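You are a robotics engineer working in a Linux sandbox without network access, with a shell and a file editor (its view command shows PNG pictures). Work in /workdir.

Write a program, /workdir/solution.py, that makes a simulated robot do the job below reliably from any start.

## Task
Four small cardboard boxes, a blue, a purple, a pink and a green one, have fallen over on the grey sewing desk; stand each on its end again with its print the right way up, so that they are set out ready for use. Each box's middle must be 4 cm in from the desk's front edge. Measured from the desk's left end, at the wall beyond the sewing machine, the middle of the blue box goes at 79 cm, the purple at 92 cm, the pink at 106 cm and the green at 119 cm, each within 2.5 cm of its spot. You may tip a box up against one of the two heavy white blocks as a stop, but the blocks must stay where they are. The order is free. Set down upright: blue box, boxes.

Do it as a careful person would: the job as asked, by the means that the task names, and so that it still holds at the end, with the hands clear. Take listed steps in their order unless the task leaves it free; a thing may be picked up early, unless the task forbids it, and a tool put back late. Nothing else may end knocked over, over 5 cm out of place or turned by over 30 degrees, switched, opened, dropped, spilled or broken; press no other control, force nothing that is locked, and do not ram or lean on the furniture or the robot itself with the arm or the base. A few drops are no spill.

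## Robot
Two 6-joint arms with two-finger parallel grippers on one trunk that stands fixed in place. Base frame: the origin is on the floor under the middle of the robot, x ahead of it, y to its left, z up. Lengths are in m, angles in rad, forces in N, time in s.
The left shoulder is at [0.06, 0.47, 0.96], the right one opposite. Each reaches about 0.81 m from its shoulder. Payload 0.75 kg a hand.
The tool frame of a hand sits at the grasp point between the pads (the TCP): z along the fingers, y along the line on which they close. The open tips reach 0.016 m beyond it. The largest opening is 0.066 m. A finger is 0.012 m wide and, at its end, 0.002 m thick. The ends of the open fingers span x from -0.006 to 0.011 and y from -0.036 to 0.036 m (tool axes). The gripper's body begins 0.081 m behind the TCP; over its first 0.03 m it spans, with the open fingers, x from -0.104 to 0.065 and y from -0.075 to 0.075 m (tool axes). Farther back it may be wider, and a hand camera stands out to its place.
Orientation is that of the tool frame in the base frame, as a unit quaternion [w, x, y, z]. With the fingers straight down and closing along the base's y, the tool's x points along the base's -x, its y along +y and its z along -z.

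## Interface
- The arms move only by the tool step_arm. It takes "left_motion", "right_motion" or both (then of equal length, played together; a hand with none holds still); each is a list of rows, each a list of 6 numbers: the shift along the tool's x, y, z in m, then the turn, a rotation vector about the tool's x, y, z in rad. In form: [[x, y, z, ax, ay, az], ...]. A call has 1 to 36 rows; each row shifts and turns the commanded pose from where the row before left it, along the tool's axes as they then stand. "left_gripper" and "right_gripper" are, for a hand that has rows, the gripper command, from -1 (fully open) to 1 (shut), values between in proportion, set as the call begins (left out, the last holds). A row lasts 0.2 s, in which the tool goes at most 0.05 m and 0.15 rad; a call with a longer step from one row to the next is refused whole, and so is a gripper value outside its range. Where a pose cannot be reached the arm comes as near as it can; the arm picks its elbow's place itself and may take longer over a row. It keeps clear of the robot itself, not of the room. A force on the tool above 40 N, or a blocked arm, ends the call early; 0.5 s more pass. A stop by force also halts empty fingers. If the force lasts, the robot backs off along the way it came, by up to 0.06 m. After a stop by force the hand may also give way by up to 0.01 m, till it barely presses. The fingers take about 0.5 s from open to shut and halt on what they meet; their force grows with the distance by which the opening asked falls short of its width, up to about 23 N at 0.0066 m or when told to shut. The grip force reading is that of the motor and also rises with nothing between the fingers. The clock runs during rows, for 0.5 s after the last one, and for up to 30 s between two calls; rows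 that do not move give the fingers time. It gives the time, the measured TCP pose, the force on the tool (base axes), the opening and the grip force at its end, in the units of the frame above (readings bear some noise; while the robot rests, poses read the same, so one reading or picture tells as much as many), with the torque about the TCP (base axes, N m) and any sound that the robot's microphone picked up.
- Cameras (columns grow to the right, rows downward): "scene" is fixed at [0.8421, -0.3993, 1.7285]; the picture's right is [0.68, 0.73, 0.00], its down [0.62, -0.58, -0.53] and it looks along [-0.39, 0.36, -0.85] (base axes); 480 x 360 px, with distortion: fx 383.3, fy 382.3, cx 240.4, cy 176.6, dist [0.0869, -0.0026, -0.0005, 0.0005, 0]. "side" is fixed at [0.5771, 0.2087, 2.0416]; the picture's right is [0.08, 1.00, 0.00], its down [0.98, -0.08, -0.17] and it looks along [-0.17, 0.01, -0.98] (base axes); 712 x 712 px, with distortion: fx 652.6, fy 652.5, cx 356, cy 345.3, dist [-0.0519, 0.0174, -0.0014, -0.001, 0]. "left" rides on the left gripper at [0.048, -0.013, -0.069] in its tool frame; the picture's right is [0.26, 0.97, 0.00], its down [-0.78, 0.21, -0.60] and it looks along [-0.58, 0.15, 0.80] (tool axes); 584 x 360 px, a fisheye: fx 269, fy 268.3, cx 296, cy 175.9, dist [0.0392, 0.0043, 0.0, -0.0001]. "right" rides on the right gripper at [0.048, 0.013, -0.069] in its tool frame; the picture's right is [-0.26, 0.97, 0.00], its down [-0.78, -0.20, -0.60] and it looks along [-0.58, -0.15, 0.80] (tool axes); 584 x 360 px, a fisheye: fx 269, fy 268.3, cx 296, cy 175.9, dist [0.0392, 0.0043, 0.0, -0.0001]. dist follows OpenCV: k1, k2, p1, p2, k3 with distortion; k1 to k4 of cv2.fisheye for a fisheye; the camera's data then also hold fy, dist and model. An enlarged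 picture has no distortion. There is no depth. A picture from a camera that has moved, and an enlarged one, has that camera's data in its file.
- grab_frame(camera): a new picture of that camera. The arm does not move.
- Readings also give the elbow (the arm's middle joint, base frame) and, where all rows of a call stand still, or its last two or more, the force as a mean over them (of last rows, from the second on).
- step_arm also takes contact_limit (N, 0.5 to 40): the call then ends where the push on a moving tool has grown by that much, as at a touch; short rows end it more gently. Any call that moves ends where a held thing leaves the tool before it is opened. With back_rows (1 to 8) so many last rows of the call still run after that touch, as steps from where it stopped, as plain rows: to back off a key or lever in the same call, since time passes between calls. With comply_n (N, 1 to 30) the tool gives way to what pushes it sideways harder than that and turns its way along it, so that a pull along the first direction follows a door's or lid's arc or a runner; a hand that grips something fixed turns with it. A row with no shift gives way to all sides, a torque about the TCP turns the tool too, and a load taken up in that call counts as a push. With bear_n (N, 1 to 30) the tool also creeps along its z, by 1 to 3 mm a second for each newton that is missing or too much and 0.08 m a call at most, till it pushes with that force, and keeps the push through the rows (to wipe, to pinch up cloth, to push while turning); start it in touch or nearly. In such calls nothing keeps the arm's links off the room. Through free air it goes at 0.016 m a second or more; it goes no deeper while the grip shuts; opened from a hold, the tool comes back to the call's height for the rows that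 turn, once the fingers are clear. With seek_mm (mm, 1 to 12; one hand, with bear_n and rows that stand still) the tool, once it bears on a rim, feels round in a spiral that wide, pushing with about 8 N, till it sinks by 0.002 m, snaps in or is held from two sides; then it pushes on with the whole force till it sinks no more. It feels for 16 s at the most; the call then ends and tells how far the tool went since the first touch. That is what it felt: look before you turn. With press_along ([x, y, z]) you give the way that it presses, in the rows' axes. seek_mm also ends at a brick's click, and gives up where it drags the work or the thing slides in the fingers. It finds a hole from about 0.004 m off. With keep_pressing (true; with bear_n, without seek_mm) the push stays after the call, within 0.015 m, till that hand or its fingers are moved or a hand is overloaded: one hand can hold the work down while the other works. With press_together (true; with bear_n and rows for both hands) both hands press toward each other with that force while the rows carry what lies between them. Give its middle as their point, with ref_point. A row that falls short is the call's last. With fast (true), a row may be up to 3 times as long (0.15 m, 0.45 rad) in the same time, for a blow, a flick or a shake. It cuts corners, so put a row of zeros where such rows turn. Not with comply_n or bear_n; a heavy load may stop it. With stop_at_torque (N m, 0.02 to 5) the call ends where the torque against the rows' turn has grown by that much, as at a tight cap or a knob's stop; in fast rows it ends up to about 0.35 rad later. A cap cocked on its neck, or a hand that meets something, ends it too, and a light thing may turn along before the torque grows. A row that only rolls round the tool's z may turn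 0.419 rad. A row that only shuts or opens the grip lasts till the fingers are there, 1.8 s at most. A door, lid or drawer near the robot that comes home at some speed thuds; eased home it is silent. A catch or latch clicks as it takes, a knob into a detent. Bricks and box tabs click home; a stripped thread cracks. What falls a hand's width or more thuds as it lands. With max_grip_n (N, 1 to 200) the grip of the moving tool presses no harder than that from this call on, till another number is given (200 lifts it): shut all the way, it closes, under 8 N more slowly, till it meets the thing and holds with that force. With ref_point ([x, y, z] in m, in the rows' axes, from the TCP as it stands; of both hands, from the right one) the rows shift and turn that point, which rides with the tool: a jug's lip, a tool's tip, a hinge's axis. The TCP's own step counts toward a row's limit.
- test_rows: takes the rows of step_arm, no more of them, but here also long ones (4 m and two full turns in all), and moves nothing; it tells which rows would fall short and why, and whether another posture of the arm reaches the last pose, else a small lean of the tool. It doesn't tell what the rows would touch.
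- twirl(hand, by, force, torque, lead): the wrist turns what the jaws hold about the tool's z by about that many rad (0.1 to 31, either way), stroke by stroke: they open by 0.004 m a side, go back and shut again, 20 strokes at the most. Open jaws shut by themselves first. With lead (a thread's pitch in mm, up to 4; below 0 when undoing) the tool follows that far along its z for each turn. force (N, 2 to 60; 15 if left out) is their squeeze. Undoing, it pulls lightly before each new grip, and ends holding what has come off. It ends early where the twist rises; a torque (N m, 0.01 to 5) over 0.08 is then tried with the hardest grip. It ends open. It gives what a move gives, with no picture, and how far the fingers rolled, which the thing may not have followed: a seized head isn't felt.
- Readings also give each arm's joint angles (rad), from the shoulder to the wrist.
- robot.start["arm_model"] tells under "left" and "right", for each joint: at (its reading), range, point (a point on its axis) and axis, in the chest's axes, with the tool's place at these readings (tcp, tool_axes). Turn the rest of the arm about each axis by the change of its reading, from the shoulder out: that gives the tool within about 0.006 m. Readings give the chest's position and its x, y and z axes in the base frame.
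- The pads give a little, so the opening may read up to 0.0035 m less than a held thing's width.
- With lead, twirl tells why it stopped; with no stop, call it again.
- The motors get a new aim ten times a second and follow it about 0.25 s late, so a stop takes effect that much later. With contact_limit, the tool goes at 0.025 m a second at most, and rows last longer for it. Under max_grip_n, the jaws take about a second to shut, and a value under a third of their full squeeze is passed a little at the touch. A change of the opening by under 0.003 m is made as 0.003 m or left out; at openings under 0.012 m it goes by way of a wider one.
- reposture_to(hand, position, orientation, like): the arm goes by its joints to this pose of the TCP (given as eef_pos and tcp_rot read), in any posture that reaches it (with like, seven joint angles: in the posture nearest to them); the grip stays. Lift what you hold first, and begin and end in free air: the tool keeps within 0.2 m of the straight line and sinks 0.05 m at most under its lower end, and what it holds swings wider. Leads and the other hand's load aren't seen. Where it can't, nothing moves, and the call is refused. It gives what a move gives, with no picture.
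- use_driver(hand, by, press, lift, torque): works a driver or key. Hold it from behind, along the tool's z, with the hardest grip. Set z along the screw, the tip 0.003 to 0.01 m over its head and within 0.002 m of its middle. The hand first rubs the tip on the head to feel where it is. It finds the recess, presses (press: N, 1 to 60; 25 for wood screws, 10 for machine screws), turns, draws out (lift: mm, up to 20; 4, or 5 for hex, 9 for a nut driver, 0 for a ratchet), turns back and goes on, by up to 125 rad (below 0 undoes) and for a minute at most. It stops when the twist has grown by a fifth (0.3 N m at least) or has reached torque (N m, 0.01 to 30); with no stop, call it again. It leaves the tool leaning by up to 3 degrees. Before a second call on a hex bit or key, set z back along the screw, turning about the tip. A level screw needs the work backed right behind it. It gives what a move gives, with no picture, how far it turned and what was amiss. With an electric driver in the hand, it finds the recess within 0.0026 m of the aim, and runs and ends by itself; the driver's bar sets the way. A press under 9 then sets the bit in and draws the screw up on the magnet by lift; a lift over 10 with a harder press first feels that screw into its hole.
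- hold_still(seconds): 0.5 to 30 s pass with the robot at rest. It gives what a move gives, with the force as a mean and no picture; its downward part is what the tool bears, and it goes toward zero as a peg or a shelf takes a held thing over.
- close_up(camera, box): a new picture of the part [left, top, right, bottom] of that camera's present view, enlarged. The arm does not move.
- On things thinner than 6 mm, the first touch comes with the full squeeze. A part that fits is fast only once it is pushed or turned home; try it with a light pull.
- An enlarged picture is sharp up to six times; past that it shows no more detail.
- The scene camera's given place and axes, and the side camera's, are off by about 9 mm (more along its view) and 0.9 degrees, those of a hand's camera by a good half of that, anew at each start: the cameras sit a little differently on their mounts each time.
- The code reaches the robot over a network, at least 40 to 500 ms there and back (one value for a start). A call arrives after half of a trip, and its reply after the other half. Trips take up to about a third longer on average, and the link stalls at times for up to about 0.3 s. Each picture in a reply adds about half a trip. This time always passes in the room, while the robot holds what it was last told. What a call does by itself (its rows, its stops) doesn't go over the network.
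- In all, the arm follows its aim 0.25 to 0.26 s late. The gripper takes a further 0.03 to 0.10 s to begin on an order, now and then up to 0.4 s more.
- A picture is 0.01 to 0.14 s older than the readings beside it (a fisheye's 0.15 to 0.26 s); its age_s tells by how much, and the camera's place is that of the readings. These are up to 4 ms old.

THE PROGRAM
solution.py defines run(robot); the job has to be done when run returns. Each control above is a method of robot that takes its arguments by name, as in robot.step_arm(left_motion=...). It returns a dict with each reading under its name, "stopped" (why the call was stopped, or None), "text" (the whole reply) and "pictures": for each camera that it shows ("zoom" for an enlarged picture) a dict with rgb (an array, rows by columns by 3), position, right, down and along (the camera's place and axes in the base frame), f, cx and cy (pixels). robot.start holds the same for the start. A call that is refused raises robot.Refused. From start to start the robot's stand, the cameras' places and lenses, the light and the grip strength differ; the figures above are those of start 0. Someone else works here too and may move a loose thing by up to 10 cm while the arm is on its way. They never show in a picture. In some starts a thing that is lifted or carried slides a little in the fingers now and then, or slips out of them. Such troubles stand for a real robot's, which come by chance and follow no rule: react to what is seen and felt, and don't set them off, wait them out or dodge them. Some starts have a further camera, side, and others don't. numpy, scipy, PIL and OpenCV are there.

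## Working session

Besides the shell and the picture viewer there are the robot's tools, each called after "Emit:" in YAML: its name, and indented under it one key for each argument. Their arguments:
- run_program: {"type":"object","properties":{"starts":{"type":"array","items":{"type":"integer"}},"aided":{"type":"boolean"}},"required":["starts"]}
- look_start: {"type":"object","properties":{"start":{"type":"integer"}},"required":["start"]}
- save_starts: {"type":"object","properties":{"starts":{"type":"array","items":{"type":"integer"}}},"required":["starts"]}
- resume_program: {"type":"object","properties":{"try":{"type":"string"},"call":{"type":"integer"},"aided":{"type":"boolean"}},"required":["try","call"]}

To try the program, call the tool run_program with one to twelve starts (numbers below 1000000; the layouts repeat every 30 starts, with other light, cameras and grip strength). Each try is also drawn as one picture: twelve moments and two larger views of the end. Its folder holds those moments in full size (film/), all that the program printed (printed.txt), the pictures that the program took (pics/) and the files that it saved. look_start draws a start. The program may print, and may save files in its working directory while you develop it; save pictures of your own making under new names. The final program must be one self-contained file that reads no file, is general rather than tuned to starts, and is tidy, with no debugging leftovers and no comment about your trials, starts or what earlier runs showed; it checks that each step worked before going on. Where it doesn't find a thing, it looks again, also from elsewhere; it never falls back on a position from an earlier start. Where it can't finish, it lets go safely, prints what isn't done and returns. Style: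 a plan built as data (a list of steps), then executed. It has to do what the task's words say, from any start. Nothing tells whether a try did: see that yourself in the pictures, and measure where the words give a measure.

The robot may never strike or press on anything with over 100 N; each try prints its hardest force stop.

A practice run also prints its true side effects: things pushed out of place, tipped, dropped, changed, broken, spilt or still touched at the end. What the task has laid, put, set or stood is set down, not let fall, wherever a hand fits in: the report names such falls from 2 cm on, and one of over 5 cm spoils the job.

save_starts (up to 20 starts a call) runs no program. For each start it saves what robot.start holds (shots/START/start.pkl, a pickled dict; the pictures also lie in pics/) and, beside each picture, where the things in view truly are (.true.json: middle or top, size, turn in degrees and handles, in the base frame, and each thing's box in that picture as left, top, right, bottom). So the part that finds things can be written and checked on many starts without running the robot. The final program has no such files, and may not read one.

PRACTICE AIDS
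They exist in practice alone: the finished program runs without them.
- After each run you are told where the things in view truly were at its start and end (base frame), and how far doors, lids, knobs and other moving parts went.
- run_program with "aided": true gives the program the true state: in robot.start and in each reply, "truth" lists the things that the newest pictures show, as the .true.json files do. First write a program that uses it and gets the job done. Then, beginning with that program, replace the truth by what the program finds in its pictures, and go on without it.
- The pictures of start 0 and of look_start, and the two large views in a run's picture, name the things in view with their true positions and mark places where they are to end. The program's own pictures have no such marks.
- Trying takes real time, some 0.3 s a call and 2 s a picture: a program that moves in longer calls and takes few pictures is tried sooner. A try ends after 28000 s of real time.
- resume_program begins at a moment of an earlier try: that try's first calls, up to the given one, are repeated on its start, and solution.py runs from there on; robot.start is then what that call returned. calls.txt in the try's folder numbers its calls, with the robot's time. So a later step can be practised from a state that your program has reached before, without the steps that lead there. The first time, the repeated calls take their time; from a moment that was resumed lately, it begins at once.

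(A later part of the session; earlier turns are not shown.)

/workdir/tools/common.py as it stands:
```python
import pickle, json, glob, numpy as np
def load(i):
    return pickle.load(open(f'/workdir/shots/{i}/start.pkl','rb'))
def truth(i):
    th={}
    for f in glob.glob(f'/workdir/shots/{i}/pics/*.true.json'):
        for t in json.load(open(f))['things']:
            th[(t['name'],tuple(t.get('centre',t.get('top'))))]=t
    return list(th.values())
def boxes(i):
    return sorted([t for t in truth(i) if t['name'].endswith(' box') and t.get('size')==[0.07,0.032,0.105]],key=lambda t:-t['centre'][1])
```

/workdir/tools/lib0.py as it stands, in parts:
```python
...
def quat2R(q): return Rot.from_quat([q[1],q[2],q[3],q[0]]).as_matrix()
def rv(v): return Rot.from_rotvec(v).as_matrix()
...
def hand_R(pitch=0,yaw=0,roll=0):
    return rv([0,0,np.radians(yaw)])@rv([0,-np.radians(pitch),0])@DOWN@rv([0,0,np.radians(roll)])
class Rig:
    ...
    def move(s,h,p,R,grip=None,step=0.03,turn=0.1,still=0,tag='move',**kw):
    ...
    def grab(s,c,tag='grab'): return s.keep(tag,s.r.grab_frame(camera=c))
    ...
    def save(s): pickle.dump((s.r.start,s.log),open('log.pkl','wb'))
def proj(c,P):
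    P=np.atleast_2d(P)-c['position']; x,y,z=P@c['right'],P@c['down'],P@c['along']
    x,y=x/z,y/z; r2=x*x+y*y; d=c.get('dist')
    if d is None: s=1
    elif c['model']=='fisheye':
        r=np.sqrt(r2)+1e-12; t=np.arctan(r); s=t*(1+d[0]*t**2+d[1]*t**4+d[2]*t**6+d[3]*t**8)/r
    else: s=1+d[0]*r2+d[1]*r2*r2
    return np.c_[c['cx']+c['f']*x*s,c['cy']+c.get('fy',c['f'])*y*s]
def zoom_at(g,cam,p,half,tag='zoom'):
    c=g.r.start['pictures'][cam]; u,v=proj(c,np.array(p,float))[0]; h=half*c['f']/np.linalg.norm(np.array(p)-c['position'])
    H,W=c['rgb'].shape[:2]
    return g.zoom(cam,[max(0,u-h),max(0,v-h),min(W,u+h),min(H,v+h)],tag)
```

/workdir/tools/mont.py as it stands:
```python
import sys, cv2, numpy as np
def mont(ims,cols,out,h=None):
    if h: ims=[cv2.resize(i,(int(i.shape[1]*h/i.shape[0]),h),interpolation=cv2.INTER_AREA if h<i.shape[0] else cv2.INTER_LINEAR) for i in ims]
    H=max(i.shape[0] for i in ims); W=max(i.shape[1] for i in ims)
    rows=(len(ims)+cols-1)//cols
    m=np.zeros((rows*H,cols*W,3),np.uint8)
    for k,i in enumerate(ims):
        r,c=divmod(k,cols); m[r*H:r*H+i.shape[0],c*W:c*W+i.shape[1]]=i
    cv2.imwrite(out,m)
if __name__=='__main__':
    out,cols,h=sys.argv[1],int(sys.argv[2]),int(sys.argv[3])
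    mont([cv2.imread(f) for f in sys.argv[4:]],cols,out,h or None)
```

```bash
cd /workdir; cat > tools/logs.py <<'E'
import pickle, glob, numpy as np, cv2
def run(n):
    d=sorted(glob.glob(f'/workdir/runs/{n:03d}_*'))[0]
    return pickle.load(open(d+'/log.pkl','rb'))
def pics(log,pre):
    out=[]
    for tag,rep,cmd in log:
        if tag.startswith(pre) and rep.get('pictures'):
            out.append((list(rep['pictures'].values())[0],rep))
    return out
E
python3 - <<'E'
import sys; sys.path.insert(0,'/workdir/tools')
from logs import *; from mont import mont
from lib0 import *
st,log=run(4)
last=None; ims=[]
for tag,rep,cmd in log:
    if 'left_eef_pos' in rep: last=rep
    if tag.startswith('hand'):
        c=rep['pictures']['zoom']; im=c['rgb'][:,:,::-1].copy()
        im=np.clip((im/255.)**0.6*300,0,255).astype(np.uint8)
        p=np.array(last['left_eef_pos']);R=quat2R(last['left_tcp_rot'])
        ax=1 if tag.startswith('hand0') else 0
        for a in np.arange(-0.12,0.081,0.02):
            for z in np.arange(-0.2,0.021,0.02):
                q=np.zeros(3); q[ax]=a; q[2]=z
                u,v=proj(c,p+R@q)[0]
                cv2.circle(im,(int(u),int(v)),2,(0,0,255) if abs(a)<1e-6 or abs(z)<1e-6 else (0,255,255),-1)
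        ims.append(im)
        print(tag,list(rep.keys()),last['left_opening'])
mont(ims[:2]+ims[3:],3,'/workdir/view/a.png')
E
```

```text
hand0 ['stopped', 'text', '3.63 times; it has an f, cx and cy of its own', 'pictures'] 0.0659
hand90 ['stopped', 'text', '3.63 times; it has an f, cx and cy of its own', 'pictures'] 0.0659
hand90b ['stopped', 'text', '3.63 times; it has an f, cx and cy of its own', 'pictures'] 0.0321
hand0b ['stopped', 'text', '3.63 times; it has an f, cx and cy of its own', 'pictures'] 0.0321
```

View /workdir/view/a.png

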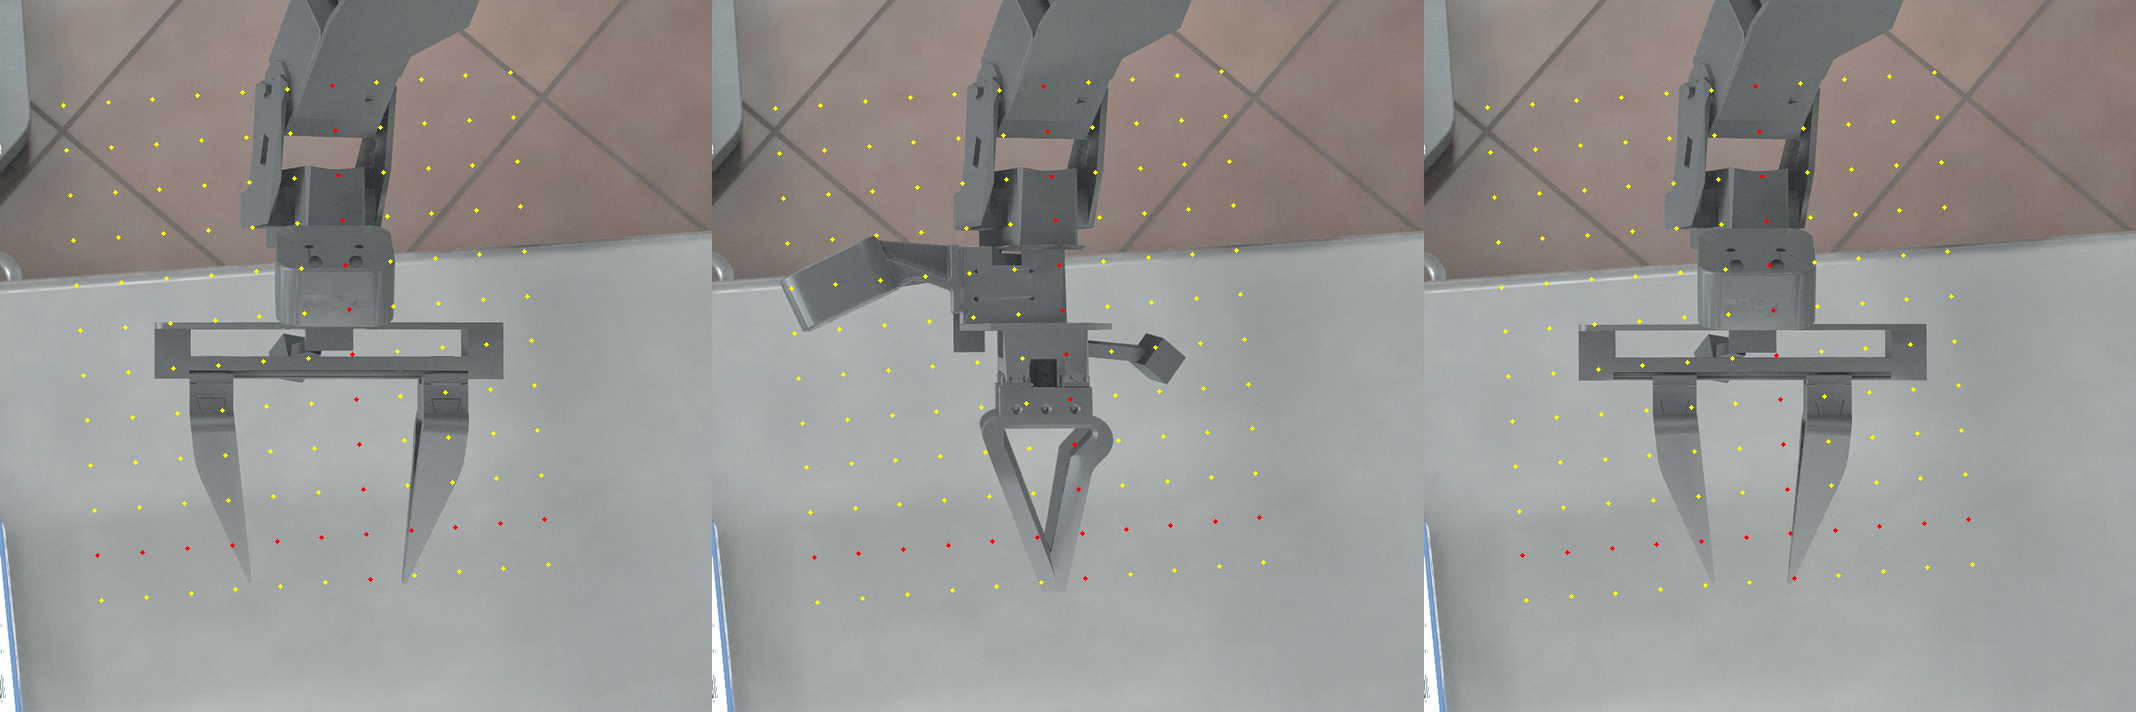

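```bash
cd /workdir; python3 - <<'E'
import sys; sys.path.insert(0,'/workdir/tools')
from logs import *; from mont import mont
st,log=run(4)
ims=[c['rgb'][:,:,::-1] for c,_ in pics(log,'viewL')+pics(log,'viewR')[:4]+pics(log,'fingerL')[:1]]
mont(ims,4,'/workdir/view/a.png',300)
from common import *
ims=[]
for i in range(12,40): ims.append(load(i)['pictures']['scene']['rgb'][:,:,::-1])
mont(ims,7,'/workdir/view/b.png',210)
E
```

```text
(no output)
```

View /workdir/view/a.png

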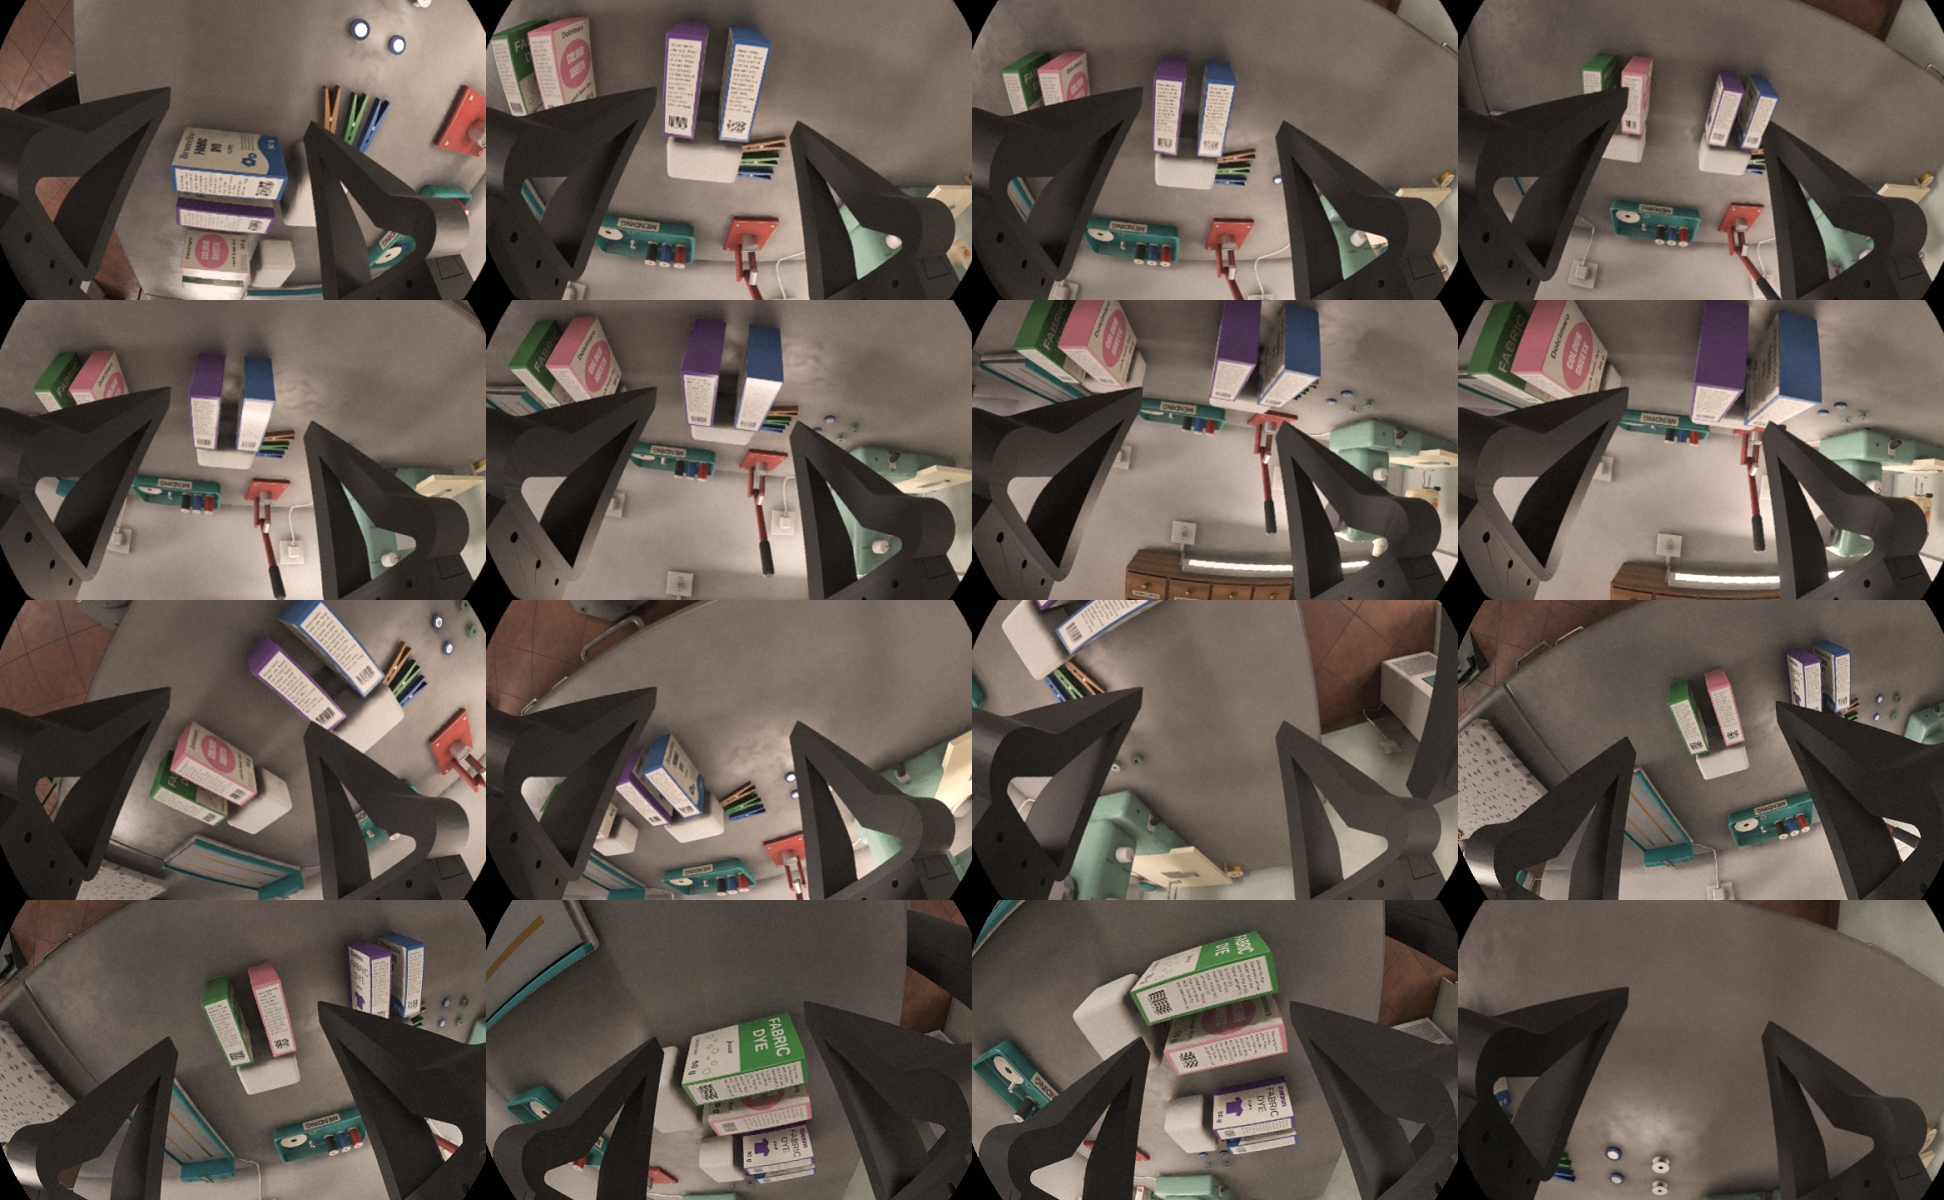

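View /workdir/view/b.png

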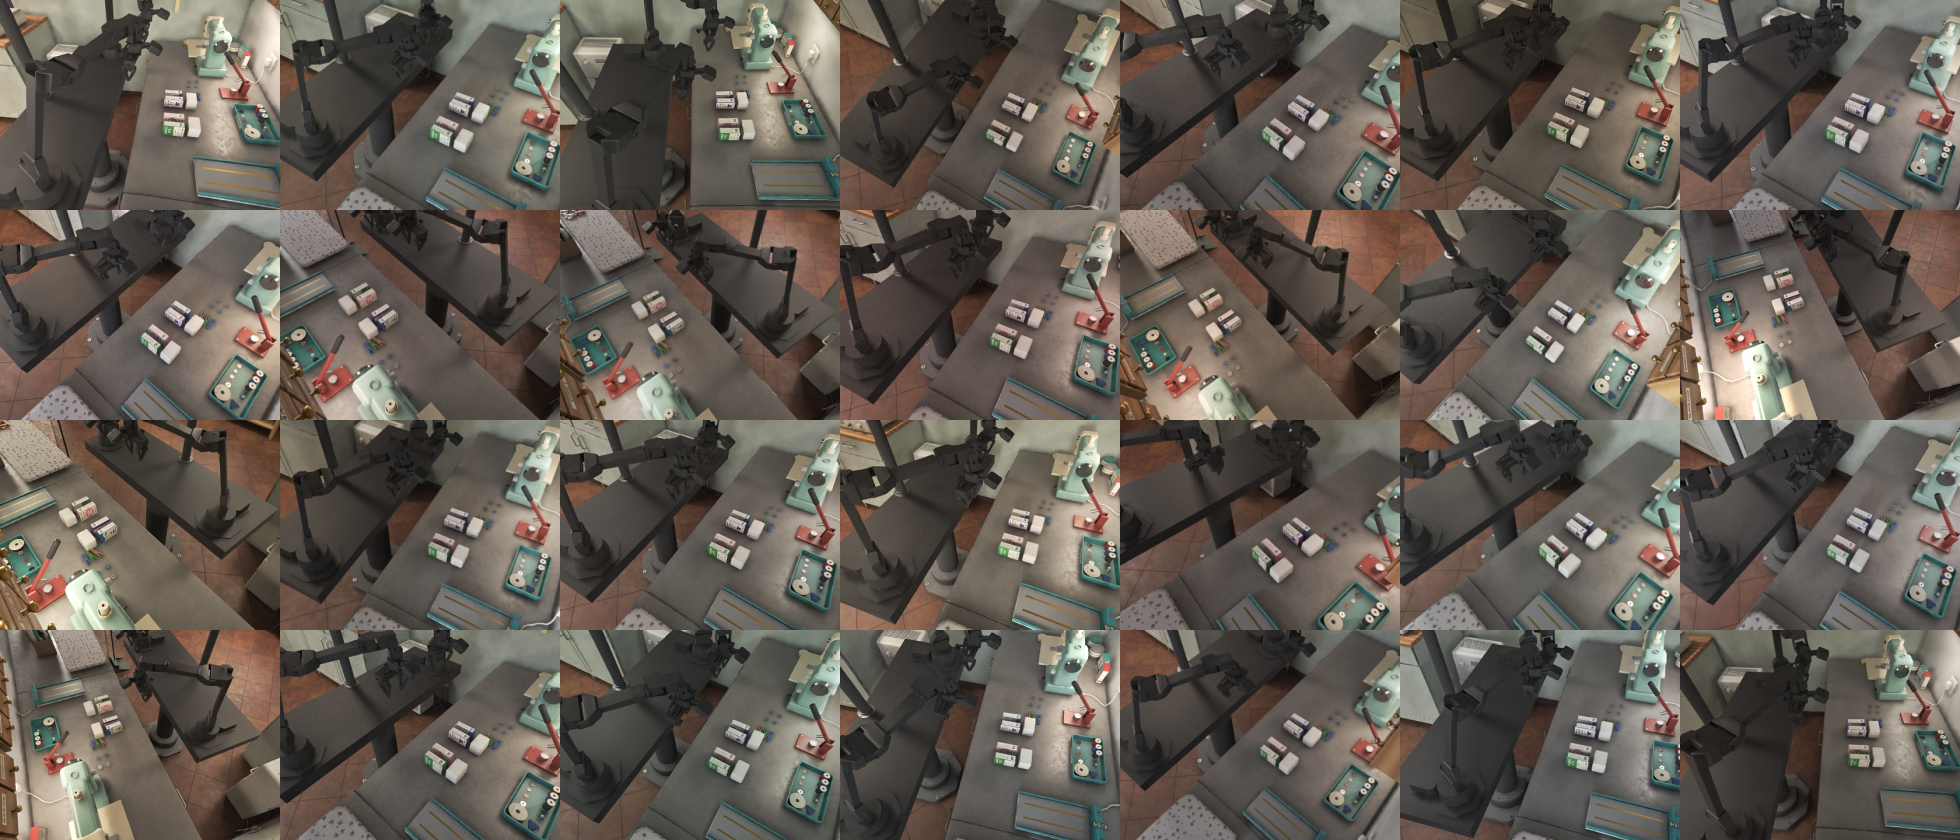

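```bash
cd /workdir
cat >> tools/lib0.py <<'E'
def ik(h,p,R):
    w=np.array(p)-0.1998*R[:,2]-np.array([0.06,0.47 if h=='left' else -0.47,0.96])
    az=np.arctan2(w[1],w[0]); r=np.hypot(w[0],w[1]); L1,L2=0.3059,0.30
    c=(w@w-L1*L1-L2*L2)/(2*L1*L2)
    if c>0.995: return None
    b=np.arccos(c); up=np.arctan2(r,w[2])-np.arctan2(L2*np.sin(b),L1+L2*np.cos(b))
    M=(rv([0,0,az])@rv([0,up+b,0])).T@R
    return np.round([az,up-0.196,b+0.196,np.arctan2(M[1,2],M[0,2]),np.arccos(M[2,2]),np.arctan2(M[2,1],-M[2,0])],2)
E
cat tools/lib0.py - > solution.py <<'E'
def run(robot):
    g=Rig(robot)
    d=[t for t in robot.start['truth'] if t['name']=='desk front'][0]['top']; ex,ey=d[0]-0.13,d[1]+0.81
    def mv(h,p,R,**k):
        q=ik(h,p,R)
        if q is None or q[4]>2.15: print('skip',h,p,q); return False
        g.move(h,p,R,still=2,**k); return True
    def view(h,p,R,tag,**k):
        if mv(h,p,R,**k): g.grab(h,tag)
    mv('left',[0.17,0.22,1.05],hand_R(0,-60)); mv('right',[0.17,-0.22,1.05],hand_R(0,60))
    for cam in('scene','side'):
        if cam not in robot.start['pictures']: continue
        g.grab(cam,'full')
        zoom_at(g,cam,[ex+0.2,ey-0.89,0.75],0.12,'pair'); zoom_at(g,cam,[ex+0.2,ey-1.09,0.75],0.12,'pair'); zoom_at(g,cam,[ex+0.15,ey-0.99,0.75],0.34,'all')
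    view('left',[ex+0.14,ey-0.96,0.95],hand_R(0),'viewL')
    view('left',[ex+0.10,ey-0.92,0.87],hand_R(30),'viewL',grip=-0.5)
    view('left',[ex+0.12,ey-0.92,0.83],hand_R(40),'viewL')
    view('left',[ex+0.10,ey-0.75,0.95],hand_R(0,-20),'viewL',grip=-1)
    view('left',[ex+0.08,0.55,0.95],hand_R(0,90),'wall')
    view('left',[ex+0.08,ey-0.25,1.02],hand_R(-10,90),'wall')
    view('left',[ex+0.08,ey-0.25,0.82],hand_R(-10,90),'wall')
    view('left',[ex+0.08,ey-0.20,0.92],hand_R(-10,90),'wall')
    view('left',[ex+0.08,ey-0.40,0.82],hand_R(-10,90),'wall')
    view('left',[ex+0.10,0.45,0.84],hand_R(-20,30),'fingerL')
    view('left',[ex+0.10,0.45,0.84],hand_R(-20,30),'fingerL',grip=0)
    mv('left',[ex+0.05,0.4,1.0],hand_R(0),grip=-1)
    mv('left',[0.17,0.22,1.05],hand_R(0,-60))
    view('right',[ex+0.14,ey-1.06,0.95],hand_R(0),'viewR')
    view('right',[ex+0.10,ey-1.06,0.87],hand_R(30),'viewR',grip=-0.5)
    view('right',[ex+0.12,ey-1.06,0.83],hand_R(40),'viewR')
    view('right',[ex+0.10,ey-1.20,0.95],hand_R(0,20),'viewR',grip=-1)
    g.save()
E
```

```text
(no output)
```

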